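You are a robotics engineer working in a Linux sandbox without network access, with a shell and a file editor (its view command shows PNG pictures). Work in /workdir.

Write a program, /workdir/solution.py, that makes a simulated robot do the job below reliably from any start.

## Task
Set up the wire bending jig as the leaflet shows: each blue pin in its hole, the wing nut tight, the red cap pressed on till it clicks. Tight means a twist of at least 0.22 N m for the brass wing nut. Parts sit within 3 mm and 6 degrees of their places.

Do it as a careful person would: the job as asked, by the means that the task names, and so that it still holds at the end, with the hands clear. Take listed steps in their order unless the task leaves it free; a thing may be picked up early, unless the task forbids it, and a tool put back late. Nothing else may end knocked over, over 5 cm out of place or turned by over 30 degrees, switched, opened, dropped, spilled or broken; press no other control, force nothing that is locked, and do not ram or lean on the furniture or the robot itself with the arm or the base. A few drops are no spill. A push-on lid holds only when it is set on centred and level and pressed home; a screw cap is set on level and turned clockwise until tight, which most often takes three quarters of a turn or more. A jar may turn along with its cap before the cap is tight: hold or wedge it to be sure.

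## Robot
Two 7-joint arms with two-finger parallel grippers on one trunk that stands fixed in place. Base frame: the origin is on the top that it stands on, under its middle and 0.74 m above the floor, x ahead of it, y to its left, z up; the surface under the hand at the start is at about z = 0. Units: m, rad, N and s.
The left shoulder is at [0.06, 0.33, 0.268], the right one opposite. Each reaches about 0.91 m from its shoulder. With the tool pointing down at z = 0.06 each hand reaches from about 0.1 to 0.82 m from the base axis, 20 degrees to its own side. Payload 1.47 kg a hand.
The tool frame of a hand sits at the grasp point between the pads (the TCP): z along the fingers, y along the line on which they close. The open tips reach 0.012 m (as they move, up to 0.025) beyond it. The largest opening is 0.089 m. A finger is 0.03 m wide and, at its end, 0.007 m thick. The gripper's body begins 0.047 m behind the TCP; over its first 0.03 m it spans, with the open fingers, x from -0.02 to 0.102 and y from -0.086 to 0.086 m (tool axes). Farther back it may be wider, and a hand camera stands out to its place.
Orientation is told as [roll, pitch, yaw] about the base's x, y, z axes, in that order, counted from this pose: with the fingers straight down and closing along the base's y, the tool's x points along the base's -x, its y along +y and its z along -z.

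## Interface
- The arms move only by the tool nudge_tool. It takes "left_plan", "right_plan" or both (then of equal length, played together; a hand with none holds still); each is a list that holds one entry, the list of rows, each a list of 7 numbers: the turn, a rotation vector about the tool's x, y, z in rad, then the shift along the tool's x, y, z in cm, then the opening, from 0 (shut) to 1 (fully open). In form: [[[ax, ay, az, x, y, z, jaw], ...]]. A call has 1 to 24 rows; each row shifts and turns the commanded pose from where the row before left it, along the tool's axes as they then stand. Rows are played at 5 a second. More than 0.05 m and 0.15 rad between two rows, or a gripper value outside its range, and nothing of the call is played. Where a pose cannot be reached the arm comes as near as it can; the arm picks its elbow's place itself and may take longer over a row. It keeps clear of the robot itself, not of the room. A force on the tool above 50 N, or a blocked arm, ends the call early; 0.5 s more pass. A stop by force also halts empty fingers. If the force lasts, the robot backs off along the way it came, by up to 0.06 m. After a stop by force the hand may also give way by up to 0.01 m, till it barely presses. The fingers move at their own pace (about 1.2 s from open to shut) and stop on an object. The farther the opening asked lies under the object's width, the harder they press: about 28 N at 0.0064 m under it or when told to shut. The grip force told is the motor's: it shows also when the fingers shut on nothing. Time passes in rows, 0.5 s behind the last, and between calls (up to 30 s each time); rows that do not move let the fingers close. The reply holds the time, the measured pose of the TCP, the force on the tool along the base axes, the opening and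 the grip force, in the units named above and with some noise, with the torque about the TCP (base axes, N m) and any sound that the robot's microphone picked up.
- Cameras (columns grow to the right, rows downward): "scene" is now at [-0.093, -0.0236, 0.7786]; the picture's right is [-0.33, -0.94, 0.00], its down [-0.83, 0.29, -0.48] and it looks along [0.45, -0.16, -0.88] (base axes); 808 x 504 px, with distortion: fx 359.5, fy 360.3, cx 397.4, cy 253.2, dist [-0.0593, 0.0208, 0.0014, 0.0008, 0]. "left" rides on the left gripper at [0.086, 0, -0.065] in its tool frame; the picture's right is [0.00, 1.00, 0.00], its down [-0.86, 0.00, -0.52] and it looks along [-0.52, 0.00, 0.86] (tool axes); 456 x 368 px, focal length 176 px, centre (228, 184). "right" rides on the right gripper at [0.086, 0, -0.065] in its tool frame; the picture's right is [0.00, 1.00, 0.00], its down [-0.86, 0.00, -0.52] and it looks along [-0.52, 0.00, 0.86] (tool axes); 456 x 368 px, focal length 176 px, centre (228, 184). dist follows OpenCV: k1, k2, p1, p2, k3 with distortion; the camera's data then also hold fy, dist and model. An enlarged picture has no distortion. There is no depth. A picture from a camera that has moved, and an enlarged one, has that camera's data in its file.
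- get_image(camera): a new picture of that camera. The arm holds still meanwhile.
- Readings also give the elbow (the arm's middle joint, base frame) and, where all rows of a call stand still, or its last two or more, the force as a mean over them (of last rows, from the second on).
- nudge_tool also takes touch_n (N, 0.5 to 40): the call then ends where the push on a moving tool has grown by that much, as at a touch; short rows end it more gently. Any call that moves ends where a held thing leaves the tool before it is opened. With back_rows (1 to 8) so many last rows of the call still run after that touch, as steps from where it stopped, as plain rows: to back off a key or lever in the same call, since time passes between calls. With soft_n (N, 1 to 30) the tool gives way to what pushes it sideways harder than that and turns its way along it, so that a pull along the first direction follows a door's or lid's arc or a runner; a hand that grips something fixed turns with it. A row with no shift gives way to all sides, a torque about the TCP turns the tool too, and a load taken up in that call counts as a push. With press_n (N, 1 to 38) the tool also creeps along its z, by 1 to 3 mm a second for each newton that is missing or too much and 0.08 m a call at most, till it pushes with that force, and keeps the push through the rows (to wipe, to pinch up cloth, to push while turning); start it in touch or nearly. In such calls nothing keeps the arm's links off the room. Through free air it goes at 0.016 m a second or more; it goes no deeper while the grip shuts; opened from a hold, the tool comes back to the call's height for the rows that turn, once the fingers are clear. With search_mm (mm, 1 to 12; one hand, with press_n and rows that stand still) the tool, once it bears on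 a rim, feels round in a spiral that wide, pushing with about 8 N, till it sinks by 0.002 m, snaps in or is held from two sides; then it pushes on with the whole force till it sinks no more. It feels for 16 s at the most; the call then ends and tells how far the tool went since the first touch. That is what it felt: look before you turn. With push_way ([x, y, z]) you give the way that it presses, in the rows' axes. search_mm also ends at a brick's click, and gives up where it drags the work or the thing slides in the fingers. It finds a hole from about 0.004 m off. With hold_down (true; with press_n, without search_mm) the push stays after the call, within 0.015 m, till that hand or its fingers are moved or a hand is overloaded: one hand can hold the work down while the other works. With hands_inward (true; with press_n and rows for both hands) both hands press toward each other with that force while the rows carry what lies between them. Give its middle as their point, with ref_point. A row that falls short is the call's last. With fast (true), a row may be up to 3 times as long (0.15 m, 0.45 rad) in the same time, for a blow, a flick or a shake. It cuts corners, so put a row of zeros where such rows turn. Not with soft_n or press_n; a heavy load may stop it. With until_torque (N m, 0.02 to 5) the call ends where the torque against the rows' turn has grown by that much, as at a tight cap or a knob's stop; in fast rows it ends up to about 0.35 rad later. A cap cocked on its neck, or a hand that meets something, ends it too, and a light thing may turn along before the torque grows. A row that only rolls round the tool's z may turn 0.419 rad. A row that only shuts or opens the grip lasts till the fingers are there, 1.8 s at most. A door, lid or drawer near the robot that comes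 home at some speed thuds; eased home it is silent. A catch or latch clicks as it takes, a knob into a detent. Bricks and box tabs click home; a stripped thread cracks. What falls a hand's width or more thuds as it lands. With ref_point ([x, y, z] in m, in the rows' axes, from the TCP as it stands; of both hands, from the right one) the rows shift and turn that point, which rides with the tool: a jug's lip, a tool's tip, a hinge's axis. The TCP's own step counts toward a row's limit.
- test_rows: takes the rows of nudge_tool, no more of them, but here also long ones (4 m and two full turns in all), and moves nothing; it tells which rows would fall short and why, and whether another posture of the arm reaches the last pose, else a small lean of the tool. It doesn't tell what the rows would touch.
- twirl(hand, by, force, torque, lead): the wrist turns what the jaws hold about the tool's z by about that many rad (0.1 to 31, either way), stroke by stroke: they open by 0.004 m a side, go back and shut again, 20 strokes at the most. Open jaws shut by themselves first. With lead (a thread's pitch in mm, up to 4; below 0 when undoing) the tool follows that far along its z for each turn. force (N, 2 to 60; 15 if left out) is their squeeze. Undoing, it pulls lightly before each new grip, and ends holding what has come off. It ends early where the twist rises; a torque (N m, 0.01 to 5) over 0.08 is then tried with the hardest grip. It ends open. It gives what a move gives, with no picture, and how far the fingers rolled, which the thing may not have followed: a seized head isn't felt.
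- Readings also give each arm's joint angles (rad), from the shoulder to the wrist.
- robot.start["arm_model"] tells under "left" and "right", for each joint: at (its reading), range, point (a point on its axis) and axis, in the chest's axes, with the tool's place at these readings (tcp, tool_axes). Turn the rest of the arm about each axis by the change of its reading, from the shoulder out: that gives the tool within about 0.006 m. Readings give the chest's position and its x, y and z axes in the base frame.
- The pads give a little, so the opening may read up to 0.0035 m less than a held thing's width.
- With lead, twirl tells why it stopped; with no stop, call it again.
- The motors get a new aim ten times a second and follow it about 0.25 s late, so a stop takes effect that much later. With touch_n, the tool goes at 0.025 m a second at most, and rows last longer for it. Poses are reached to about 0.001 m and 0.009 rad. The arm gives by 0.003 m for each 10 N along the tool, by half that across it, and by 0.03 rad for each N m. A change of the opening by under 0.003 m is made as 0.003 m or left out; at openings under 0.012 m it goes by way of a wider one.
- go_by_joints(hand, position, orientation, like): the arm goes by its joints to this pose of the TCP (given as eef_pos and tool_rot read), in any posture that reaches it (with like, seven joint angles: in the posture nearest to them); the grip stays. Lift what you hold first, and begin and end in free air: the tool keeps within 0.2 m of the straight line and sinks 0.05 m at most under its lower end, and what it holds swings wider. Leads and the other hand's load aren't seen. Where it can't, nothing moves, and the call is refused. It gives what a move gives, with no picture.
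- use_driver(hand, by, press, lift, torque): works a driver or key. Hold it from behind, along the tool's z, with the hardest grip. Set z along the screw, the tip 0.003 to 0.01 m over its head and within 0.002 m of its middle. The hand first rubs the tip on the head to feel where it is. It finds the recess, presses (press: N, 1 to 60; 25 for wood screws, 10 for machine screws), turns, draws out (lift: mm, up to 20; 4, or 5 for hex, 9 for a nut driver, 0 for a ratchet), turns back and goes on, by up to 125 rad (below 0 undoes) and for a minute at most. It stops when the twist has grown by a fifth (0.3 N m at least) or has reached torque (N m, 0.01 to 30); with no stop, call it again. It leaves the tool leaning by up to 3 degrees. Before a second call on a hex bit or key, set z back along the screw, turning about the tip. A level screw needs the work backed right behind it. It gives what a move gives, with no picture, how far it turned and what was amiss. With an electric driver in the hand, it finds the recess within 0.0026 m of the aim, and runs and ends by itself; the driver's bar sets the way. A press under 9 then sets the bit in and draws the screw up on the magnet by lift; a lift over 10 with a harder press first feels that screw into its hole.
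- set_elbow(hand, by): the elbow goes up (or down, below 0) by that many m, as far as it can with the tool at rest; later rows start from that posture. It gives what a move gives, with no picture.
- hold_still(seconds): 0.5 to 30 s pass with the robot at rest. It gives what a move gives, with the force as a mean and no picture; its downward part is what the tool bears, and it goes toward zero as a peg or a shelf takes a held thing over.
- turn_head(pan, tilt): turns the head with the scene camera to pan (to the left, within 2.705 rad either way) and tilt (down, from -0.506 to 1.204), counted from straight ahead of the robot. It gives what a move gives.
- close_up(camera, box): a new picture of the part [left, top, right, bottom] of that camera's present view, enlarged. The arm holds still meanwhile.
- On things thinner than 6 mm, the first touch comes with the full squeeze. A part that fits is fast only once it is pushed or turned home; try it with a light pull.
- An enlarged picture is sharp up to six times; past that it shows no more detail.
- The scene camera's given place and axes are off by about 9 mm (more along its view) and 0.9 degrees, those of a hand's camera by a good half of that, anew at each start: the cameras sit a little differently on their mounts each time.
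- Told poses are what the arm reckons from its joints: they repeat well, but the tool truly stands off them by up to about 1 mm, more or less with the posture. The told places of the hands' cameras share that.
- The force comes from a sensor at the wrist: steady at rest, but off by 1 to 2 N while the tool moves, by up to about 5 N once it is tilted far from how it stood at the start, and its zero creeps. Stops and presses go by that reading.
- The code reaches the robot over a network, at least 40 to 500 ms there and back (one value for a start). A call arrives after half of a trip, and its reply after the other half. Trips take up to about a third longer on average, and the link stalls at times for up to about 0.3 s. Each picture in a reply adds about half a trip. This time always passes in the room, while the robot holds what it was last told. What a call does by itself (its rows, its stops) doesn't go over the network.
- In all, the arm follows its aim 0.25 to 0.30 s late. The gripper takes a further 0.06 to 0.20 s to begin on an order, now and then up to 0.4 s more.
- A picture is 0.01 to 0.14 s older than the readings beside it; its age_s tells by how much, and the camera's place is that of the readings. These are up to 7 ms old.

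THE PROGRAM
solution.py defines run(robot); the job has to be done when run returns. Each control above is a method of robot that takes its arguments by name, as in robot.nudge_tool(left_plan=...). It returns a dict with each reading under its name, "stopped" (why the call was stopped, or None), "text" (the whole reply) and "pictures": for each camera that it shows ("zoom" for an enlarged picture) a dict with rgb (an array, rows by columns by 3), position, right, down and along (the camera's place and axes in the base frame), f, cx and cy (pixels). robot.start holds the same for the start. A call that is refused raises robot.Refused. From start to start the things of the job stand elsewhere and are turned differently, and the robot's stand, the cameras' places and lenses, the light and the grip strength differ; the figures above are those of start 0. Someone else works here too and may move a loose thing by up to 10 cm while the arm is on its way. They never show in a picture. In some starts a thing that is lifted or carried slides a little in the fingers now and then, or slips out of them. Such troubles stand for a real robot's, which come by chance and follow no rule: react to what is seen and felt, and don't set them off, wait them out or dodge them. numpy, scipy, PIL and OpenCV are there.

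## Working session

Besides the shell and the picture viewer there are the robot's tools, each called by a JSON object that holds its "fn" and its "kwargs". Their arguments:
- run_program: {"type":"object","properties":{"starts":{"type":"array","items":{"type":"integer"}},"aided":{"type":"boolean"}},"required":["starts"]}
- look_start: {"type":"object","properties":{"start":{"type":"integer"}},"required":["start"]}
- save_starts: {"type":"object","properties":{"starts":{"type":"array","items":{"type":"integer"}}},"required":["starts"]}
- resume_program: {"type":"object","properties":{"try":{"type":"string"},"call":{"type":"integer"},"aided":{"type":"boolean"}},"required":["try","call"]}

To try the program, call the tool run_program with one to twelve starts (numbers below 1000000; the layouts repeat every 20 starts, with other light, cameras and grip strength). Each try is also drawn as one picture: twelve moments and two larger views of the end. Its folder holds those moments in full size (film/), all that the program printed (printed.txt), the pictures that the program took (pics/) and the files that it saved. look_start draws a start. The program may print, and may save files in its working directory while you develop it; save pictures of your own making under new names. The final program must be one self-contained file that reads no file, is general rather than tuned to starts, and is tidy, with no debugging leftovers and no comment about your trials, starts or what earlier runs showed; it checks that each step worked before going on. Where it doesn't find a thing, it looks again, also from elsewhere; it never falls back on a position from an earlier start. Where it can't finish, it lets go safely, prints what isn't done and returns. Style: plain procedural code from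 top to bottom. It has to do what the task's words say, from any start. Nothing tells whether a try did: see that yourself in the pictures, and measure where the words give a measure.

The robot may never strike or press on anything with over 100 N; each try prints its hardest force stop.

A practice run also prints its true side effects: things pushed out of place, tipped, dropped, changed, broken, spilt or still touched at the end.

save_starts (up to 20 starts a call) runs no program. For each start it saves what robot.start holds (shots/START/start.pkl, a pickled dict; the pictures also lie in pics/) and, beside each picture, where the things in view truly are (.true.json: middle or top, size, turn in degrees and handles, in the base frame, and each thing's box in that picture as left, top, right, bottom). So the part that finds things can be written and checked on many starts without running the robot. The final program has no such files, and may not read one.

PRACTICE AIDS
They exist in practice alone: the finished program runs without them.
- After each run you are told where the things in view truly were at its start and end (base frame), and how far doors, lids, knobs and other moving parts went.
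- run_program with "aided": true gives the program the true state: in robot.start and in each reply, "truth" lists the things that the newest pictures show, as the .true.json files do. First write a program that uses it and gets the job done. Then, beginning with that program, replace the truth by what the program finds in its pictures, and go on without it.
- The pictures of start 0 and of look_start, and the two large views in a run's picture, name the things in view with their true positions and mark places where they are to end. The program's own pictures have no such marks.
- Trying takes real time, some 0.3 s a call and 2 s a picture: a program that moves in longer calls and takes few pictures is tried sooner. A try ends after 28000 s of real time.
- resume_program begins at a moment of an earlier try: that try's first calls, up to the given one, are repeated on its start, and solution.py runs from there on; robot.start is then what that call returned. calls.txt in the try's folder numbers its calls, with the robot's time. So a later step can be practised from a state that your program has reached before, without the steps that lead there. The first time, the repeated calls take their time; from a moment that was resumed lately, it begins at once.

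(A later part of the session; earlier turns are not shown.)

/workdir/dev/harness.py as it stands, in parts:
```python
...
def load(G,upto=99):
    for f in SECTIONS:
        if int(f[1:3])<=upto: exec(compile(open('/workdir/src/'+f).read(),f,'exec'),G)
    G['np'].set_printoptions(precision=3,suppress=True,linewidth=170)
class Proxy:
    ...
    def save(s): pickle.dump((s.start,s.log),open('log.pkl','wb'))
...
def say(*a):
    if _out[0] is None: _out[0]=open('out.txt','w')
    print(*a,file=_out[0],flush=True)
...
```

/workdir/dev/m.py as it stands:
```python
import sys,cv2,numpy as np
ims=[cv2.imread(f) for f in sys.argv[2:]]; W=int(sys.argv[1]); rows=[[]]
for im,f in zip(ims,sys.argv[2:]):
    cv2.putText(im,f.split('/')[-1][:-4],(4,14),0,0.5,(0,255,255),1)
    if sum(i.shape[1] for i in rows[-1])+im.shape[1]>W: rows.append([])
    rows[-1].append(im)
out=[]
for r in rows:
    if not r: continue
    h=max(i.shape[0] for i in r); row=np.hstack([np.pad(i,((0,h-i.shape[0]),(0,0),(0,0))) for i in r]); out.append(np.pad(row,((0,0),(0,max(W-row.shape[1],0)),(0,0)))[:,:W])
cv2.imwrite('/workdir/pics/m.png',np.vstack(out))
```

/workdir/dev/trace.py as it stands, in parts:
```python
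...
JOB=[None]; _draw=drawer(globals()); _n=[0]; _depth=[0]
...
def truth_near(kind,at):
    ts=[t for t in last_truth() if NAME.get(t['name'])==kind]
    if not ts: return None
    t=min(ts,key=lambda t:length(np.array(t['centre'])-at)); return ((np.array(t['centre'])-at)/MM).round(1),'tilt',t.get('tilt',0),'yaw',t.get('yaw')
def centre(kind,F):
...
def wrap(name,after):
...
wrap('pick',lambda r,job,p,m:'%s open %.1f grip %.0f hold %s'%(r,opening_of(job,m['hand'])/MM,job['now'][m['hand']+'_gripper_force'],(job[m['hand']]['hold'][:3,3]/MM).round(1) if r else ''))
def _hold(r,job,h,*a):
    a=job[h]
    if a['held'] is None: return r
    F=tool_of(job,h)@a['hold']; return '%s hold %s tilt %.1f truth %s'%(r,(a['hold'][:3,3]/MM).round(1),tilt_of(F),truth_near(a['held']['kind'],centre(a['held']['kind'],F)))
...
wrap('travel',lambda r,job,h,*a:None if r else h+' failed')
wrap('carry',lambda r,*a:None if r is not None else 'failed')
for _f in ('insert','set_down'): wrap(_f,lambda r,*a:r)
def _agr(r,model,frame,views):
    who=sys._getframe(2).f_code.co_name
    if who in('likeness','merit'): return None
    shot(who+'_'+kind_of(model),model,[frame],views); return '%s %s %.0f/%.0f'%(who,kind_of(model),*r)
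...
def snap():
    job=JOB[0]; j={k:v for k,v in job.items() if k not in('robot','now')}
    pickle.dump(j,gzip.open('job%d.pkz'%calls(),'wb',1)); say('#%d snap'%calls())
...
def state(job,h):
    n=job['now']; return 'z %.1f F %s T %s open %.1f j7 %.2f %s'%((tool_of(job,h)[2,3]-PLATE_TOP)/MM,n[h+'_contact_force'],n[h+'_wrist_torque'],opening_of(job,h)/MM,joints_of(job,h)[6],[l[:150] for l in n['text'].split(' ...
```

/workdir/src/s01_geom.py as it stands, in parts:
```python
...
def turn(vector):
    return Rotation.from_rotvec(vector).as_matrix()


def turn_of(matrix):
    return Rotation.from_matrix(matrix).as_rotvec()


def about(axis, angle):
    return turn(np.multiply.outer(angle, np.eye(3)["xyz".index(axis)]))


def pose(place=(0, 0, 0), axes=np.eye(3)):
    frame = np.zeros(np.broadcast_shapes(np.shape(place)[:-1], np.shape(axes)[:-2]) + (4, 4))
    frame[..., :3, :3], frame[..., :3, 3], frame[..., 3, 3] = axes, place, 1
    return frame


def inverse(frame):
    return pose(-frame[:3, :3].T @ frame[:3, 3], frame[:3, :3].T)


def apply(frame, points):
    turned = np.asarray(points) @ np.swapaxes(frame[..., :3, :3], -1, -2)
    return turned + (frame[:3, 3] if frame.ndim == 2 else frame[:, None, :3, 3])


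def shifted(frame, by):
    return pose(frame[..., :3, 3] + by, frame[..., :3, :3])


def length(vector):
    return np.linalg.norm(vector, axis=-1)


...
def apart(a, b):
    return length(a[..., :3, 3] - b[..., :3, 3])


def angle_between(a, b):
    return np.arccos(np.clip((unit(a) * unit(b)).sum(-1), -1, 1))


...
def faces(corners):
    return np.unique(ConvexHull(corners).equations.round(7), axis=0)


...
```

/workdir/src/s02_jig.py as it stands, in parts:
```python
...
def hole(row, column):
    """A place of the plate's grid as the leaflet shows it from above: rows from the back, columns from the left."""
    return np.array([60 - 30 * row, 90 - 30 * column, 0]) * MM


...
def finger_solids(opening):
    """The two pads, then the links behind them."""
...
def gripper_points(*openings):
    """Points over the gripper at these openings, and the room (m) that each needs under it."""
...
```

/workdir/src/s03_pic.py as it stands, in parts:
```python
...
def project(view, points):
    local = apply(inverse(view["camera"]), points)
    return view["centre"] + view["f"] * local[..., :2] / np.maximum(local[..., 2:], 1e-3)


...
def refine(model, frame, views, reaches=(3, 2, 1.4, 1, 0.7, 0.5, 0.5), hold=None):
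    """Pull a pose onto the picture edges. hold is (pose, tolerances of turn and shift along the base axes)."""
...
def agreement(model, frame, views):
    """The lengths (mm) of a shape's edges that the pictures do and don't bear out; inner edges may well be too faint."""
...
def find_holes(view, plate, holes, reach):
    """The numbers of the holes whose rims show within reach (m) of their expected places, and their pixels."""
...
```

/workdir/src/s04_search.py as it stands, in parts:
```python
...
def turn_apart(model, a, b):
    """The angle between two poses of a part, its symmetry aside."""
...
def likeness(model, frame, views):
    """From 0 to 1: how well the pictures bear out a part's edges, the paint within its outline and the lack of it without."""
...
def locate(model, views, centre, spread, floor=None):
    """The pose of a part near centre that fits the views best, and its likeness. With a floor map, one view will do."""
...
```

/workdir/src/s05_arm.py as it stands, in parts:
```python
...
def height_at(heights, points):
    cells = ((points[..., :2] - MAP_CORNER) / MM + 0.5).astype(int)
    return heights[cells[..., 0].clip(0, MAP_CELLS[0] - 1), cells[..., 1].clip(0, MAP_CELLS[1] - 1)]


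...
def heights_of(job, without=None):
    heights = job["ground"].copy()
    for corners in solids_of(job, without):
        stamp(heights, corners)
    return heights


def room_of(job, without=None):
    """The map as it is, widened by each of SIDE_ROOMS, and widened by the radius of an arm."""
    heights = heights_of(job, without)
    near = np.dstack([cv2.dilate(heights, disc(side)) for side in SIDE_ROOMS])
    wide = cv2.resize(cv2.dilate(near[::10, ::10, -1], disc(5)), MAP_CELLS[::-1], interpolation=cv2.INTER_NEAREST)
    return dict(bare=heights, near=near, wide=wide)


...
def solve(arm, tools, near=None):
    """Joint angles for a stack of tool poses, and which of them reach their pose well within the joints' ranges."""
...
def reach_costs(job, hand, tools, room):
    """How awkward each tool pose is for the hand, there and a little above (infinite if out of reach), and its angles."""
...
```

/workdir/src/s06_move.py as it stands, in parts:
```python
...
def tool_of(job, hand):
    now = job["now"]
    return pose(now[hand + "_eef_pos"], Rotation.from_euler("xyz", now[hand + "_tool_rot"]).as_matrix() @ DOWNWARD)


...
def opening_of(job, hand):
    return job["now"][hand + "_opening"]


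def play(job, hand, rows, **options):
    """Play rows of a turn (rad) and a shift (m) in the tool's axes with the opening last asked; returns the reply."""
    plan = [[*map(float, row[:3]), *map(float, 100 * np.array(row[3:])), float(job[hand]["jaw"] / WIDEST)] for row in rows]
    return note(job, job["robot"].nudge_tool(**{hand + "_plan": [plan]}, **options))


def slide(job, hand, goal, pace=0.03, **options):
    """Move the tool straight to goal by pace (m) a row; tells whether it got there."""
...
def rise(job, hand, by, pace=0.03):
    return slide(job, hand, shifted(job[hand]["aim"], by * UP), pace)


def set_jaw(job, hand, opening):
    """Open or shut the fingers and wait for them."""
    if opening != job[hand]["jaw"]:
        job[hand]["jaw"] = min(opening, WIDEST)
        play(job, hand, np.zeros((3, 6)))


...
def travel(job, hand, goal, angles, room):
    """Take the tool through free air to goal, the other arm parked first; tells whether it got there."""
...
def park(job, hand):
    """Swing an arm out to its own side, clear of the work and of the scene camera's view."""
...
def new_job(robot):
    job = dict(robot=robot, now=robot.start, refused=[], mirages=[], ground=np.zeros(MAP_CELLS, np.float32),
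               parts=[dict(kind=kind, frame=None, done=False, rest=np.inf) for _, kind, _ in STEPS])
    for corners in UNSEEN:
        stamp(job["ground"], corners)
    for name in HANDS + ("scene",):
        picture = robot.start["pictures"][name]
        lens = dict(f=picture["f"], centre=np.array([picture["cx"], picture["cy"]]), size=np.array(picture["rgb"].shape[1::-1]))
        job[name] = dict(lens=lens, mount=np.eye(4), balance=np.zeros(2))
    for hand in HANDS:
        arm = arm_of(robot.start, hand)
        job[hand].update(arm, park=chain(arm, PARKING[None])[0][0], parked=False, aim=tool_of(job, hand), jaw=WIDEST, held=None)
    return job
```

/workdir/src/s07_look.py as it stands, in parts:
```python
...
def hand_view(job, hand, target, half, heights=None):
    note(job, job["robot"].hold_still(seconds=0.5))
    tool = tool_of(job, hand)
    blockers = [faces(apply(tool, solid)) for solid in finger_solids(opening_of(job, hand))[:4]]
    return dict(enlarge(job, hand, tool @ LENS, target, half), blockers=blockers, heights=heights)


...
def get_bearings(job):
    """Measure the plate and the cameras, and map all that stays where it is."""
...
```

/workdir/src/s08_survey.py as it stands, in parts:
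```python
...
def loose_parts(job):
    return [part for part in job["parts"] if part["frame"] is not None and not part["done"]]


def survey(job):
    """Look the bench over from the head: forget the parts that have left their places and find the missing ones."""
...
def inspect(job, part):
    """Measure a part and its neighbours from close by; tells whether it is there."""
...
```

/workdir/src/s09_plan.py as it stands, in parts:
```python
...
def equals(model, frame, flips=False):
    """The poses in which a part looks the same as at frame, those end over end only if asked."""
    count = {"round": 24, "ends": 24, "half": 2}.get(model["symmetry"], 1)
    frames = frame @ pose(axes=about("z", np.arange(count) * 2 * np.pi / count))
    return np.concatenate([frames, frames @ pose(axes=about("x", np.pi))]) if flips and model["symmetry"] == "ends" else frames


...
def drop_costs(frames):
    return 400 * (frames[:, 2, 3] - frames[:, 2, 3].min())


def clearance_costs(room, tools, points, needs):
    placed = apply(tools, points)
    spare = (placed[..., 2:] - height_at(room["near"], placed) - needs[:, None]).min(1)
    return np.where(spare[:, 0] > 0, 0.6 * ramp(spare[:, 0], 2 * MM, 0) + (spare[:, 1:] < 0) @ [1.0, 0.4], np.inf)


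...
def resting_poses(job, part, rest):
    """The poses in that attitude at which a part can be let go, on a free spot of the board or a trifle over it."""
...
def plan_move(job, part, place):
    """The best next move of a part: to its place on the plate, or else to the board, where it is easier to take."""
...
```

```bash
cd /workdir; cat > src/s10_handle.py <<'E'


# ---------------------------------------------------------------- picking up and setting down

def holding(job, hand):
    """Whether the part is still between the fingers; if not, it is given up for lost."""
    arm = job[hand]
    if arm["held"] is not None and opening_of(job, hand) < 3 * MM:
        arm["held"]["rest"], arm["held"] = np.inf, None
    return arm["held"] is not None


def let_go(job, hand):
    """Open the fingers a little and lift them clear."""
    arm = job[hand]
    if holding(job, hand):
        arm["held"]["frame"], arm["held"] = tool_of(job, hand) @ arm["hold"], None
    set_jaw(job, hand, arm["release"])
    rise(job, hand, 0.05, 0.01)


def middle_of(model, frame):
    return apply(frame, (model["corners"].min(0) + model["corners"].max(0)) / 2)


def pick(job, part, move):
    """Take a part as planned after a last look at it; tells whether the hand has it."""
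    hand, model, source = move["hand"], PARTS[part["kind"]], move["source"]
    arm, hover = job[hand], shifted(source @ move["tool"], 0.055 * UP)
    if not travel(job, hand, hover, solve(arm, hover[None])[0][0], room_of(job)):
        return False
    set_jaw(job, hand, WIDEST)
    view = hand_view(job, hand, middle_of(model, source), min(model["radius"] + 0.025, 0.12), heights_of(job, part))
    seen = refine(model, source, [view], hold=(source, [0.05, 0.05, 0.05, 2 * MM, 2 * MM, 0.7 * MM]))
    if likeness(model, seen, [view]) < 0.5 or apart(seen, source) > 4 * MM or turn_apart(model, seen, source) > 0.2:
        return False
    goal = shifted(source @ move["tool"], seen[:3, 3] - source[:3, 3])
    arm["release"] = move["grip"]["opening"]
    set_jaw(job, hand, arm["release"])
    if slide(job, hand, shifted(goal, 0.045 * UP)):
        slide(job, hand, goal, 0.005, touch_n=6)
    if apart(tool_of(job, hand), goal) < 2.5 * MM:
        set_jaw(job, hand, 0.0)
        arm["held"], arm["hold"], part["frame"] = part, inverse(move["tool"]), None
        lifted = holding(job, hand) and slide(job, hand, shifted(goal, 0.055 * UP), 0.01, touch_n=15)
        if lifted and check_hold(job, hand):
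            return True
        if holding(job, hand):
            slide(job, hand, goal, 0.005, touch_n=5)
        part["frame"] = source
    job["refused"].append((hand, goal))
    let_go(job, hand)
    return False


def check_hold(job, hand):
    """Measure how the part lies in the fingers, where it may have slid; tells whether it shows there."""
    arm = job[hand]
    if not holding(job, hand):
        return False
    model, tool = PARTS[arm["held"]["kind"]], tool_of(job, hand)
    view = hand_view(job, hand, middle_of(model, tool @ arm["hold"]), min(model["radius"] + 0.016, 0.1))
    tool = view["told"] @ inverse(LENS)
    own = dict(view, camera=LENS @ arm["mount"], blockers=[faces(solid) for solid in finger_solids(opening_of(job, hand))[:4]])
    fits = [refine(model, arm["hold"], [own], hold=(arm["hold"], [0.02, 0.1, 0.02, 2 * MM, 0.5 * MM, 1.5 * MM]))]
    found, missed = agreement(model, fits[0], [own])
    if found < 4 * missed:
        fits.append(inverse(tool) @ locate(model, [view], apply(tool, arm["hold"][:3, 3]), 0.014)[0])
        fits.sort(key=lambda fit: agreement(model, fit, [own]) @ [-1, 1])
        found, missed = agreement(model, fits[0], [own])
    if found > 1.2 * missed:
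        arm["hold"] = fits[0]
    return holding(job, hand) and found > 1.2 * missed


def plate_shift(job, hand, target):
    """How far the plate stands off its mapped pose, as the hand sees it in its present posture."""
    view = hand_view(job, hand, (target + apply(job["plate"], hole(2, 2))) / 2, 0.12, heights_of(job))
    numbers, pixels = find_holes(view, job["plate"], HOLES, 3.5 * MM)
    if len(numbers) < 5:
        return np.zeros(3)
    holes = apply(job["plate"], HOLES[numbers])
    return least_squares(lambda shift: np.r_[(project(view, holes + shift) - pixels).ravel(), shift * 200], np.zeros(3),
                         loss="soft_l1", f_scale=0.3, x_scale=MM).x


def handiest(job, hand, targets, room):
    """The one of a part's target poses that the hand can best bring it to as it now holds it, or None."""
    arm = job[hand]
    tools = targets @ inverse(arm["hold"])
    lean = angle_between(tools[:, :3, 2], -UP)
    fine = np.flatnonzero(lean < STEEPEST + 0.15)
    if not len(fine):
        return None
    points = gripper_points(round(opening_of(job, hand), 3), arm["release"])
    costs = (reach_costs(job, hand, tools[fine], room)[0] + lean[fine] ** 2 + drop_costs(targets)[fine]
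             + clearance_costs(room, shifted(tools[fine], 2 * MM * UP), *points) + 0.5 * apart(tools[fine], arm["aim"]))
    return targets[fine[costs.argmin()]] if np.isfinite(costs.min()) else None


def line_up(job, hand, targets, height):
    """Bring the held part to that height over one of targets; returns the tool's pose with the part there, or None."""
    arm, room = job[hand], room_of(job)
    for _ in range(4):
        target = handiest(job, hand, targets, room) if holding(job, hand) else None
        if target is None:
            return None
        hover = shifted(target @ inverse(arm["hold"]), (height + 0.015) * UP)
        if not travel(job, hand, hover, solve(arm, hover[None])[0][0], room) or not check_hold(job, hand):
            continue
        model, now = PARTS[arm["held"]["kind"]], hover @ arm["hold"]
        spins = equals(model, target) if model["symmetry"] == "half" else target[None]
        if turn_apart(model, now, target) < 0.06 and apart(now, shifted(target, (height + 0.015) * UP)) < 3 * MM:
            wanted = levelled(model, now, target)
            if height_at(job["floor"], target[:3, 3]) > 0.03:
                wanted = shifted(wanted, plate_shift(job, hand, target[:3, 3]))
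            goal = wanted @ inverse(arm["hold"])
            if slide(job, hand, shifted(goal, height * UP)):
                return goal
    return None


def levelled(model, now, target):
    """Of the poses in which a part looks as at target, the one nearest to now."""
    if model["symmetry"] in ("round", "ends"):
        axis = target[:3, 2] * np.sign(target[:3, 2] @ now[:3, 2])
        return pose(target[:3, 3], turn(np.cross(now[:3, 2], axis)) @ now[:3, :3])
    return min(equals(model, target), key=lambda frame: length(turn_of(frame[:3, :3] @ now[:3, :3].T)))


def set_down(job, hand, rests):
    """Put the held part down in the first of these attitudes that can be had; tells whether it could."""
    part = job[hand]["held"]
    for rest in rests:
        goal = line_up(job, hand, resting_poses(job, part, rest), 0.03) if holding(job, hand) else None
        if goal is not None:
            slide(job, hand, shifted(goal, -5 * MM * UP), 0.003, touch_n=4)
            let_go(job, hand)
            part["rest"] = next((rank for rank, other in enumerate(PARTS[part["kind"]]["rests"]) if other is rest), np.inf)
            return True
    return False


def put_aside(job, hand):
    """Free the hand: set down what it holds, if need be just as it lies in the fingers."""
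    arm = job[hand]
    if holding(job, hand):
        if not set_down(job, hand, [*PARTS[arm["held"]["kind"]]["rests"], (arm["aim"] @ arm["hold"])[:3, :3]]) and holding(job, hand):
            raise RuntimeError("a part cannot be set down")


# ---------------------------------------------------------------- fitting a part

def height_over(job, hand, goal):
    return tool_of(job, hand)[2, 3] - goal[2, 3]


def press(job, hand, force, rows=3, **options):
    """Push straight down with that force; returns the reply."""
    reply = play(job, hand, np.zeros((rows, 6)), press_n=force, push_way=(-job[hand]["aim"][2, :3]).tolist(), **options)
    job[hand]["aim"] = tool_of(job, hand)
    return reply


def insert(job, hand, targets, short=0.0):
    """Lower the held part into its place, or to short (m) over it; returns the tool's pose with the part home, or None."""
    for _ in range(3):
        goal = line_up(job, hand, targets, 0.04)
        if goal is None:
            return None
        slide(job, hand, shifted(goal, -3 * MM * UP), 0.003, touch_n=10)
        if holding(job, hand) and height_over(job, hand, goal) > short + 3 * MM:
            press(job, hand, 10, search_mm=3)
        if holding(job, hand) and height_over(job, hand, goal) < short + 3 * MM:
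            return goal
        slide(job, hand, shifted(job[hand]["aim"], (0.055 - height_over(job, hand, goal)) * UP), 0.005)
    return None


def twist(job, hand, centre, angle, **options):
    """Turn the tool clockwise about the vertical through centre; returns the reply."""
    count = int(np.ceil(abs(angle) / 0.14))
    step = pose(centre, about("z", -angle / count)) @ pose(-centre)
    row = inverse(job[hand]["aim"]) @ step @ job[hand]["aim"]
    reply = play(job, hand, [[*turn_of(row[:3, :3]), *row[:3, 3]]] * count, **options)
    job[hand]["aim"] = tool_of(job, hand) if reply["stopped"] or "press_n" in options else np.linalg.matrix_power(step, count) @ job[hand]["aim"]
    return reply


def screw_on(job, hand, place):
    """Set the held nut on the stud and turn it, half a turn at a time, until it is tight; tells whether it is."""
    arm, seat = job[hand], job["plate"] @ place
    wrist = solve(arm, (seat @ inverse(arm["hold"]))[None])[0][0, 6]
    goal = insert(job, hand, (seat @ pose(axes=about("z", wrist + 2.4)))[None], 8 * MM)
    if goal is None:
        return False
    centre = (goal @ arm["hold"])[:3, 3]
    nut = lambda: truth_near('nut', apply(job['plate'], STUD + [0, 0, 0.0128 + 0.0105]))
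    say(state(job, hand), nut())
    twist(job, hand, centre, 1.9, press_n=5)
    say(state(job, hand), nut())
    for k in range(20):
        reply = twist(job, hand, centre, np.pi, press_n=5, until_torque=0.3)
        say(k, state(job, hand), nut())
        if reply["stopped"]:
            say(reply["text"][-400:]); break
        set_jaw(job, hand, 0.052)
        arm["aim"] = tool_of(job, hand)
        twist(job, hand, centre, -np.pi)
        say('   back', state(job, hand), nut())
        set_jaw(job, hand, 0.0)
        if not holding(job, hand):
            return False
    return True


def snap_on(job, hand, place):
    """Set the held cap on the post and press it until it clicks; tells whether it did."""
    goal = insert(job, hand, equals(PARTS["cap"], job["plate"] @ place), 8 * MM)
    if goal is None:
        return False
    cap = lambda: truth_near('cap', apply(job['plate'], place[:3, 3]))
    say(state(job, hand), height_over(job, hand, goal) / MM, cap())
    for force in (10, 20, 30, 38):
        reply = press(job, hand, force, 10)
        say(force, state(job, hand), height_over(job, hand, goal) / MM, cap(), [k for k in reply if k not in job["robot"].start])
    return True


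def in_place(job, part, place, views):
    """Whether the views show a part seated at its place."""
    model, seat = PARTS[part["kind"]], job["plate"] @ place
    if part["kind"] == "nut":
        seat = levelled(dict(symmetry="round"), part["frame"], seat)
    seen = refine(model, seat, views, hold=(seat, [0.03, 0.03, 0.1, MM, MM, 2 * MM]))
    found, missed = agreement(model, seen, views)
    say('   in_place', (seen[:3, 3] - seat[:3, 3]) / MM, np.degrees(turn_apart(model, seen, seat)))
    return found > missed and apart(seen, seat) < 2.5 * MM and turn_apart(model, seen, seat) < 0.1


def fit(job, hand, place):
    """Fit the held part at its place and let go; tells whether it sits there."""
    part = job[hand]["held"]
    model = PARTS[part["kind"]]
    if part["kind"] == "nut":
        home = screw_on(job, hand, place)
    elif part["kind"] == "cap":
        home = snap_on(job, hand, place)
    else:
        home = insert(job, hand, equals(model, job["plate"] @ place, True)) is not None
    if not home:
        put_aside(job, hand)
        return False
    let_go(job, hand)
    set_jaw(job, hand, WIDEST)
    view = hand_view(job, hand, middle_of(model, job["plate"] @ place), min(model["radius"] + 0.025, 0.12), heights_of(job, part))
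    part["done"] = in_place(job, part, place, [view])
    if part["done"] and part["kind"] != "nut":
        part["frame"] = job["plate"] @ place
    return part["done"]
E
cat > src/s11_run.py <<'E'


# ---------------------------------------------------------------- the job

def do_step(job, kind, place):
    """Fit one part of that kind at place; tells whether it got there."""
    for _ in range(12):
        spares = [part for part in loose_parts(job) if part["kind"] == kind]
        if not spares:
            survey(job)
            continue
        part = min(spares, key=lambda part: (part["fails"], part["rest"]))
        if not inspect(job, part):
            continue
        move = plan_move(job, part, place)
        if move is None or not pick(job, part, move):
            part["fails"] += 1
            part["rest"] = np.inf if move is None else part["rest"]
        elif move["rest"] is not None:
            set_down(job, move["hand"], PARTS[kind]["rests"][move["rest"]:])
            put_aside(job, move["hand"])
        elif fit(job, move["hand"], place):
            return True
    return False
E
sed -i 's/done=False, rest=np.inf)/done=False, rest=np.inf, fails=0)/' src/s06_move.py
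sed -i '/spins = equals(model, target) if model/d' src/s10_handle.py
python - <<'E'
p='/workdir/dev/trace.py'; s=open(p).read()
s=s.replace("wrap('carry',lambda r,*a:None if r is not None else 'failed')\nfor _f in ('insert','set_down'): wrap(_f,lambda r,*a:r)",
"""wrap('line_up',lambda r,*a:None if r is not None else 'failed')
wrap('handiest',lambda r,*a:None if r is not None else 'none')
wrap('insert',lambda r,job,h,*a:'failed' if r is None else 'over %.1f'%(height_over(job,h,r)/MM))
wrap('press',lambda r,job,h,*a,**k:state(job,h)+' '+r['text'].split('\\n')[-1][:200] if 'search_mm' in k else None)
for _f in ('set_down','do_step'): wrap(_f,lambda r,*a:r)
wrap('fit',lambda r,job,h,place:'%s'%r)""")
s=s.replace("if who in('likeness','merit'): return None","if who in('likeness','merit','<lambda>'): return None")
s=s.replace("def _hold(r,job,h,*a):","def _hold(r,job,h,*a):\n    if r and job[h]['held'] is not None and np.abs(job[h]['hold'][1,3])<0.001 and _depth[0]>5: return None")
s=s.replace("((np.array(t['centre'])-at)/MM).round(1),'tilt',t.get('tilt',0),'yaw',t.get('yaw')","'%s t%s y%s'%(((np.array(t['centre'])-at)/MM).round(1),t.get('tilt',0),t.get('yaw'))")
open(p,'w').write(s)
E
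cat > solution.py <<'E'
import sys; sys.path.insert(0,'/workdir/dev')
from harness import *
load(globals())
exec(open('/workdir/dev/trace.py').read())
def run(robot):
    robot=Proxy(robot); job=new_job(robot); JOB[0]=job
    try:
        get_bearings(job); survey(job)
        for name,kind,place in STEPS:
            if kind not in('bar','nut','collar','lever','cap'): continue
            snap(); say('==',name)
            do_step(job,kind,place)
        for h in HANDS: park(job,h)
    finally:
        robot.save()
E
```

```text
(no output)
```

{"fn": "run_program", "kwargs": {"starts": [30,36], "aided": true}}

```text
start 30: the program crashed; ended at 235 s after 141 calls; force stops 0; side effects: jig nut is still touched; picture: runs/022_start30/film.png
truly, at the start (base frame, m): blue forming pin middle [0.376, 0.363, 0.034], turned 27.0 degrees; blue forming pin middle [0.493, 0.271, 0.034], turned -16.0 degrees; blue forming pin middle [0.468, 0.482, 0.006], turned -177.0 degrees; blue forming pin middle [0.494, 0.176, 0.034], turned -40.0 degrees; blue forming pin middle [0.495, 0.223, 0.034], turned 38.0 degrees; large black former middle [0.317, 0.389, 0.022], turned -75.0 degrees; small brass former middle [0.194, 0.156, 0.008], turned -21.0 degrees; yellow stop block middle [0.352, 0.2, 0.029], turned -80.0 degrees; green clamp bar middle [0.174, -0.223, 0.008], turned -92.0 degrees; white pivot collar middle [0.271, -0.09, 0.019], turned 124.0 degrees; bending lever middle [0.45, -0.245, 0.028], turned 0.0 degrees; brass wing nut middle [0.287, -0.261, 0.022], turned -80.0 degrees; red pivot cap middle [0.317, -0.11, 0.022], turned -46.0 degrees; drilled jig plate middle [0.385, 0.03, 0.041], turned -90.0 degrees; bending jig work board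 middle [0.365, 0.03, 0.014], turned -90.0 degrees; bending jig leaflet middle [0.639, 0.012, 0.133], turned -92.0 degrees
truly, at the end (base frame, m): blue forming pin middle [0.376, 0.363, 0.034], turned 27.0 degrees; blue forming pin middle [0.493, 0.271, 0.034], turned -16.0 degrees; blue forming pin middle [0.468, 0.482, 0.006], turned -177.0 degrees; blue forming pin middle [0.494, 0.176, 0.034], turned -40.0 degrees; blue forming pin middle [0.495, 0.223, 0.034], turned 38.0 degrees; large black former middle [0.256, 0.373, 0.022], turned -39.0 degrees; large black former middle [0.317, 0.389, 0.022], turned -75.0 degrees; small brass former middle [0.194, 0.156, 0.008], turned -21.0 degrees; yellow stop block middle [0.352, 0.2, 0.029], turned -80.0 degrees; green clamp bar middle [0.325, 0.077, 0.038], turned -90.0 degrees; white pivot collar middle [0.271, -0.09, 0.019], turned 124.0 degrees; bending lever middle [0.45, -0.245, 0.028], turned 0.0 degrees; brass wing nut middle [0.324, -0.05, 0.11], turned -90.0 degrees; red pivot cap middle [0.317, -0.11, 0.022], turned -46.0 degrees; drilled jig plate middle [0.385, 0.03, 0.041], turned -90.0 degrees; bending jig work board middle [0.365, 0.03, 0.014], turned -90.0 degrees
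Traceback (most recent call last):
  File "solution.py", line 12, in run
    do_step(job,kind,place)
    ~~~~~~~^^^^^^^^^^^^^^^^
  File "<string>", line 27, in g
  File "s11_run.py", line 21, in do_step
  File "s10_handle.py", line 148, in put_aside
RuntimeError: a part cannot be set down

start 36: the program ran to its end; ended at 890 s after 474 calls; force stops 0; side effects: none; picture: runs/022_start36/film.png
truly, at the start (base frame, m): blue forming pin middle [0.39, 0.154, 0.034], turned 14.0 degrees; blue forming pin middle [0.489, 0.264, 0.034], turned -21.0 degrees; blue forming pin middle [0.491, 0.378, 0.034], turned -43.0 degrees; blue forming pin middle [0.401, 0.187, 0.034], turned -112.0 degrees; blue forming pin middle [0.409, 0.111, 0.034], turned 138.0 degrees; large black former middle [0.222, 0.074, 0.022], turned 78.0 degrees; large black former middle [0.235, 0.148, 0.022], turned -90.0 degrees; small brass former middle [0.325, 0.147, 0.022], turned 170.0 degrees; yellow stop block middle [0.307, 0.35, 0.029], turned -151.0 degrees; green clamp bar middle [0.276, -0.333, 0.022], turned -50.0 degrees; white pivot collar middle [0.393, -0.398, 0.019], turned -152.0 degrees; bending lever middle [0.45, -0.295, 0.028], turned 0.0 degrees; brass wing nut middle [0.172, -0.282, 0.008], turned 64.0 degrees; red pivot cap middle [0.351, -0.285, 0.022], turned 83.0 degrees; drilled jig plate middle [0.385, -0.02, 0.041], turned -90.0 degrees; bending jig work board middle [0.365, -0.02, 0.014], turned -90.0 degrees
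truly, at the end (base frame, m): blue forming pin middle [0.39, 0.154, 0.034], turned 14.0 degrees; blue forming pin middle [0.489, 0.264, 0.034], turned -21.0 degrees; blue forming pin middle [0.491, 0.378, 0.034], turned -43.0 degrees; blue forming pin middle [0.401, 0.187, 0.034], turned -112.0 degrees; blue forming pin middle [0.409, 0.111, 0.034], turned 138.0 degrees; large black former middle [0.222, 0.074, 0.022], turned 78.0 degrees; large black former middle [0.235, 0.148, 0.022], turned -90.0 degrees; small brass former middle [0.325, 0.147, 0.022], turned 170.0 degrees; yellow stop block middle [0.307, 0.35, 0.029], turned -151.0 degrees; green clamp bar middle [0.325, 0.025, 0.038], turned -90.0 degrees; white pivot collar middle [0.435, -0.1, 0.041], turned -75.0 degrees; bending lever middle [0.36, -0.101, 0.052], turned -89.0 degrees; brass wing nut middle [0.324, 0.04, 0.064], turned 140.0 degrees; red pivot cap middle [0.435, -0.099, 0.068], turned 14.0 degrees
```

```bash
cd /workdir; awk '/== wing/{f=1} f' runs/022_start30/out.txt | cut -c1-150 | tail -22; echo; echo; awk '/== wing/{f=1} f' runs/022_start36/out.txt | grep -v -e likeness -e agreement | cut -c1-200
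```

```text
  stop #122 nudge_tool in row 12 (right hand): the force on the tool changed by as much as was asked
#124  set_down True 17s
#131   likeness locate nut 0.86 
#131  inspect nut at [ 0.329 -0.05   0.054] tilt 90 truth [-0.4 -0.2  0.6] t90 y-90.0 7s
#131  plan_move right w40 cost 4.4 lean 37,52 rest 0 
#134   likeness pick nut 0.93 
#141    agreement check_hold nut 83/46 
#141    agreement check_hold nut 102/28 
#141   check_hold True hold [-10.2  -0.3  24.4] tilt 94.3 truth [-8.5  0.8  0.9] t90 y-90.0 
#141  pick True open 40.0 grip 27 hold [-10.2  -0.3  24.4] 16s
#141    handiest none 
#141   line_up failed 
#141    handiest none 
#141   line_up failed 
#141  set_down False 
#141    handiest none 
#141   line_up failed 
#141    handiest none 
#141   line_up failed 
#141    handiest none 
#141   line_up failed 
#141  set_down False 


== wing nut
#98  inspect nut at [ 0.168 -0.28   0.009] tilt 91 truth [-2.2  1.9 -0.9] t90 y64.0 13s
#98  plan_move right w40 cost 8.5 lean 31,60 rest 0 
REFUSED go_by_joints it found no way there; nothing moved
#103   travel right failed 7s
#103  pick False open 88.8 grip 0 hold  7s
#113  inspect nut at [ 0.168 -0.28   0.009] tilt 91 truth [-2.2  2.  -0.6] t90 y64.0 14s
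#113  plan_move left w40 cost 9.7 lean 31,60 rest 0 
#123   check_hold True hold [-3.5  0.1 26.9] tilt 90.3 truth [-2.   2.1  0.4] t90 y64.0 
#123  pick True open 40.0 grip 26 hold [-3.5  0.1 26.9] 14s
#128    check_hold True hold [-3.9  0.1 27.3] tilt 0.2 truth [-0.4  0.   0.9] t0 y120.0 
  stop #130 nudge_tool in row 12 (left hand): the force on the tool changed by as much as was asked
#132  set_down True 17s
#139  inspect nut at [0.355 0.241 0.02 ] tilt 0 truth [0.5 0.5 0.2] t0 y120.0 8s
#139  plan_move left w17 cost 2.7 lean 0,0 rest None 
#149   check_hold True hold [-0.3  0.  22.3] tilt 0.2 truth [-0.   0.2  0.4] t0 y120.0 
#149  pick True open 16.7 grip 27 hold [-0.3  0.  22.3] 14s
#152     check_hold True hold [-0.3  0.  22.3] tilt 0.1 truth [-0.2 -0.3  0.1] t0 y6.0 
#154     plate_shift [-0.1  0.   0.1] 
  stop #156 nudge_tool in row 14 (left hand): the force on the tool changed by as much as was asked
#156   insert over 7.5 12s
z 48.7 F [-0.1, 0.3, 1.2] T [0.02, 0.03, 0.03] open 16.7 j7 -2.19 [] [0.1 0.1 7.7] t0 y6.0
z 48.5 F [-1.4, 4.0, 6.2] T [0.1, 0.07, 0.05] open 16.7 j7 -3.06 [] [0.1 0.1 7.7] t0 y-43.0
0 z 48.6 F [-1.5, 4.2, 6.3] T [0.09, 0.03, 0.04] open 16.7 j7 -3.05 [] [0.1 0.1 7.7] t0 y-43.0
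   back z 46.5 F [-0.1, -0.1, 0.2] T [0.01, 0.0, 0.0] open 51.6 j7 0.06 [] [0.1 0.1 7.7] t0 y-43.0
1 z 46.4 F [-0.7, 4.0, 4.0] T [0.19, 0.06, 0.04] open 16.7 j7 -3.06 [] [0.1 0.1 6.7] t0 y137.0
   back z 45.6 F [0.3, -0.1, 0.4] T [0.03, 0.06, 0.0] open 51.6 j7 0.09 [] [0.1 0.1 6.7] t0 y137.0
2 z 44.6 F [-3.4, 7.8, 5.3] T [0.2, 0.17, 0.05] open 16.7 j7 -3.06 [] [0.1 0.1 6.7] t0 y-42.0
   back z 44.6 F [0.0, -0.1, 0.5] T [0.04, 0.02, 0.0] open 51.6 j7 0.10 [] [0.1 0.1 6.7] t0 y-42.0
3 z 43.5 F [-2.9, 6.6, 0.8] T [0.18, 0.18, -0.02] open 15.9 j7 -3.06 [] [0.1 0.1 5.7] t0 y152.0
   back z 44.7 F [0.4, -0.2, 0.3] T [0.04, 0.07, 0.0] open 52.4 j7 0.10 [] [0.1 0.1 5.7] t0 y152.0
4 z 44.0 F [-9.0, 11.4, 6.9] T [0.33, 0.25, 0.05] open 15.9 j7 -3.05 [] [0.1 0.1 4.7] t0 y-24.0
   back z 44.9 F [0.4, -0.1, 0.2] T [0.03, 0.06, 0.0] open 52.1 j7 0.09 [] [0.1 0.1 4.7] t0 y-11.0
5 z 44.1 F [-11.6, 16.8, 3.1] T [0.4, 0.17, 0.09] open 15.9 j7 -3.06 [] [1.1 0.1 4.7] t0 y156.0
   back z 49.1 F [0.3, -0.4, -0.1] T [0.07, 0.05, 0.01] open 52.1 j7 0.10 [] [1.1 0.1 4.7] t0 y-162.0
#181  fit False 162s
#182   travel left failed 
#190  survey [] 15s
#198  inspect nut at [0.324 0.038 0.058] tilt 0 truth [-0.1  2.2  1.6] t0 y140.0 12s
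#198  plan_move left w40 cost 1.0 lean 0,0 rest 0 
  stop #206 nudge_tool in row 2 (left hand): the force on the tool changed by as much as was asked
#209  pick False open 55.9 grip 0 hold  22s
#216  inspect nut at [0.324 0.04  0.059] tilt 0 truth [-0.1  0.3  0.4] t0 y140.0 7s
#216  plan_move left w17 cost 3.5 lean 0,0 rest None 
  stop #224 nudge_tool in row 2 (left hand): the force on the tool changed by as much as was asked
  stop #225 nudge_tool in row 1 (left hand): the force on the tool changed by as much as was asked
#227  pick False open 26.7 grip 0 hold  18s
#234  inspect nut at [0.324 0.04  0.059] tilt 0 truth [0.1 0.2 0.4] t0 y140.0 7s
#234  plan_move right w17 cost 3.5 lean 0,0 rest None 
  stop #245 nudge_tool in row 2 (right hand): the force on the tool changed by as much as was asked
  stop #246 nudge_tool in row 1 (right hand): the force on the tool changed by as much as was asked
#248  pick False open 26.7 grip 0 hold  24s
#255  inspect nut at [0.325 0.039 0.059] tilt 0 truth [-0.5  0.6  0.7] t0 y140.0 8s
#255  plan_move right w17 cost 3.5 lean 0,0 rest None 
  stop #263 nudge_tool in row 2 (right hand): the force on the tool changed by as much as was asked
#266  pick False open 26.7 grip 0 hold  18s
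#273  inspect nut at [0.324 0.04  0.059] tilt 0 truth [-0.4  0.5  0.6] t0 y140.0 8s
#273  plan_move left w40 cost 1.0 lean 0,0 rest 0 
  stop #284 nudge_tool in row 2 (left hand): the force on the tool changed by as much as was asked
  stop #285 nudge_tool in row 1 (left hand): the force on the tool changed by as much as was asked
#287  pick False open 55.9 grip 0 hold  26s
#294  inspect nut at [0.324 0.04  0.059] tilt 0 truth [-0.2  0.4  0.4] t0 y140.0 8s
#294  plan_move right w40 cost 1.0 lean 0,0 rest 0 
  stop #305 nudge_tool in row 2 (right hand): the force on the tool changed by as much as was asked
#308  pick False open 55.9 grip 0 hold  24s
#315  inspect nut at [0.324 0.039 0.059] tilt 0 truth [-0.4  0.7  0.4] t0 y140.0 8s
#315  plan_move left w40 cost 2.0 lean 30,30 rest 0 
  stop #326 nudge_tool in row 2 (left hand): the force on the tool changed by as much as was asked
  stop #327 nudge_tool in row 1 (left hand): the force on the tool changed by as much as was asked
#329  pick False open 55.9 grip 0 hold  25s
#336  inspect nut at [0.324 0.04  0.059] tilt 0 truth [-0.1  0.4  0.6] t0 y140.0 8s
#336  plan_move left w40 cost 2.1 lean 30,30 rest 0 
  stop #344 nudge_tool in row 2 (left hand): the force on the tool changed by as much as was asked
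#347  pick False open 55.9 grip 0 hold  17s
#347 do_step False 517s
#347 snap
== white collar
#360  inspect collar at [ 0.393 -0.398  0.019] tilt 0 truth [-0.   0.1  0.4] t0 y-152.0 17s
#360  plan_move right w26 cost 2.3 lean 0,0 rest None 
#369  pick False open 35.9 grip 0 hold  10s
#376  inspect ('collar', np.False_) 7s
#384  survey [] 10s
#391  inspect collar at [ 0.397 -0.332  0.019] tilt 0 truth [-0.1  0.1  0.3] t0 y-153.0 9s
#391  plan_move right w26 cost 2.3 lean 0,0 rest None 
#401   check_hold True hold [-0.2 -0.  23.6] tilt 0.1 truth [ 0.9 -0.1 -0.1] t0 y-153.0 
#401  pick True open 25.7 grip 27 hold [-0.2 -0.  23.6] 16s
#404     check_hold True hold [-0.2 -0.  23.6] tilt 0.4 truth [ 0.4  0.3 -0.4] t0 y-75.0 
#406     plate_shift [-0.7 -0.   0.1] 
#408   insert over -0.2 12s
   in_place [-0.098  0.333  0.438] 0.306355939509983
#413  fit True 19s
#413 do_step True 90s
#413 snap
== lever
#419  inspect lever at [ 0.45  -0.363  0.028] tilt 0 truth [0.4 0.1 0.1] t0 y0.0 9s
#419  plan_move right w12 cost 0.0 lean 0,0 rest None 
#429   check_hold True hold [-84.7   0.1  18.1] tilt 0.7 truth [0.7 0.8 0.7] t0 y0.0 
#429  pick True open 11.9 grip 27 hold [-84.7   0.1  18.1] 17s
#432     check_hold True hold [-85.3   0.1  18.6] tilt 0.4 truth [ 1.  -0.2  1.2] t1 y-90.0 
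  stop #434 nudge_tool in row 15 (right hand): the force on the tool changed by as much as was asked
  stop #435 nudge_tool in row 3 (right hand): it sank and bears again, or is held from two sides
#435    press z 32.9 F [0.4, 1.5, -1.7] T [-0.13, 0.05, -0.01] open 11.9 j7 0.59 [] stopped in row 3 (right hand): it sank and bears again, or is held from two sides; the commanded pose is now the mea
#435   insert over -2.7 51s
   in_place [-0.878 -1.374 -0.7  ] 1.2329902261771708
#440  fit True 57s
#440 do_step True 83s
#440 snap
== red cap
#446  inspect cap at [ 0.351 -0.285  0.021] tilt 0 truth [ 0.2 -0.2  1.1] t0 y83.0 6s
#446  plan_move right w22 cost 1.3 lean 0,0 rest None 
#456   check_hold True hold [-0.7 -0.1 22.8] tilt 0.8 truth [-0.7  0.6  1.7] t0 y83.0 
#456  pick True open 21.9 grip 27 hold [-0.7 -0.1 22.8] 14s
#459     check_hold True hold [-0.7 -0.  22.9] tilt 0.0 truth [0.9 0.7 2. ] t1 y10.0 
#461     plate_shift [-0.6 -0.4  0. ] 
  stop #463 nudge_tool in row 15 (right hand): the force on the tool changed by as much as was asked
#463   insert over 4.1 13s
z 57.0 F [0.2, 0.8, 0.0] T [-0.15, 0.03, -0.01] open 21.9 j7 -0.50 [] 4.080003491060732 [-0.2  0.9  6. ] t10 y11.0
10 z 52.6 F [-4.2, -1.9, 9.3] T [-0.16, 0.09, 0.01] open 21.9 j7 -0.50 [] -0.3199965089392687 [-0.2  0.9  2. ] t7 y11.0 ['left_mean force', 'right_mean force', "right joints allow a turn about the too
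20 z 48.5 F [-8.3, -3.8, 19.4] T [-0.29, 0.22, -0.02] open 21.9 j7 -0.50 ['heard: snap'] -4.419996508939261 [-0.2 -0.1  0. ] t1 y13.0 ['left_mean force', 'right_mean force', "right joints allow a turn
30 z 46.7 F [-10.9, -4.9, 29.8] T [-0.4, 0.51, -0.03] open 21.6 j7 -0.50 [] -6.219996508939271 [-0.2 -0.1  0. ] t0 y13.0 ['left_mean force', 'right_mean force', "right joints allow a turn about the to
38 z 46.6 F [-14.8, -7.5, 38.5] T [-0.45, 0.65, -0.01] open 21.6 j7 -0.50 [] -6.31999650893926 [-0.2 -0.1  0. ] t0 y14.0 ['left_mean force', 'right_mean force', "right joints allow a turn about the to
   in_place [-0.136  0.05   0.311] 0.7306658829529704
#472  fit True 63s
#472 do_step True 84s
```

```bash
cd /workdir/runs; python ../dev/m.py 1368 022_start30/d134* 022_start30/d141* 022_start36/d123* 022_start36/d446* 022_start36/d456* 022_start36/d472* 022_start36/d440_in*; ls 022_start30/pics | tail -3; grep -A3 "#13[4-9]" 022_start30/out.txt | head; python - <<'E'
import pickle
s,log=pickle.load(open('022_start30/log.pkl','rb'))
for i,(n,k,r) in list(enumerate(log))[130:]:
    for t in r.get('truth') or []:
        if 'nut' in t['name']: print('  ',i+1,n,r.get('right_opening'),r.get('right_eef_pos'),t['centre'],t['yaw'],t['tilt'])
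E
```

```text
161_zoom.png
169_zoom.json
169_zoom.png
#134   likeness pick nut 0.93 
#141    agreement check_hold nut 83/46 
#141    agreement check_hold nut 102/28 
#141   check_hold True hold [-10.2  -0.3  24.4] tilt 94.3 truth [-8.5  0.8  0.9] t90 y-90.0 
   131 close_up None None [0.324, -0.05, 0.055] -90.0 90
   132 go_by_joints 0.0888 [0.3051, -0.05, 0.122] [0.324, -0.05, 0.055] -90.0 90
   133 hold_still 0.0888 [0.305, -0.05, 0.1225] [0.324, -0.05, 0.055] -90.0 90
   134 close_up None None [0.324, -0.05, 0.055] -90.0 90
   135 nudge_tool 0.0556 [0.305, -0.05, 0.1225] [0.324, -0.05, 0.055] -90.0 90
   136 nudge_tool 0.0556 [0.3052, -0.0499, 0.1128] [0.324, -0.05, 0.055] -90.0 90
   137 nudge_tool 0.0556 [0.3058, -0.0495, 0.0677] [0.324, -0.05, 0.055] -90.0 90
   138 nudge_tool 0.04 [0.3057, -0.0497, 0.0677] [0.324, -0.05, 0.055] -90.0 90
   139 nudge_tool 0.04 [0.3052, -0.05, 0.1227] [0.324, -0.05, 0.11] -90.0 90
   140 hold_still 0.04 [0.3052, -0.0499, 0.1224] [0.324, -0.05, 0.11] -90.0 90
   141 close_up None None [0.324, -0.05, 0.11] -90.0 90
```

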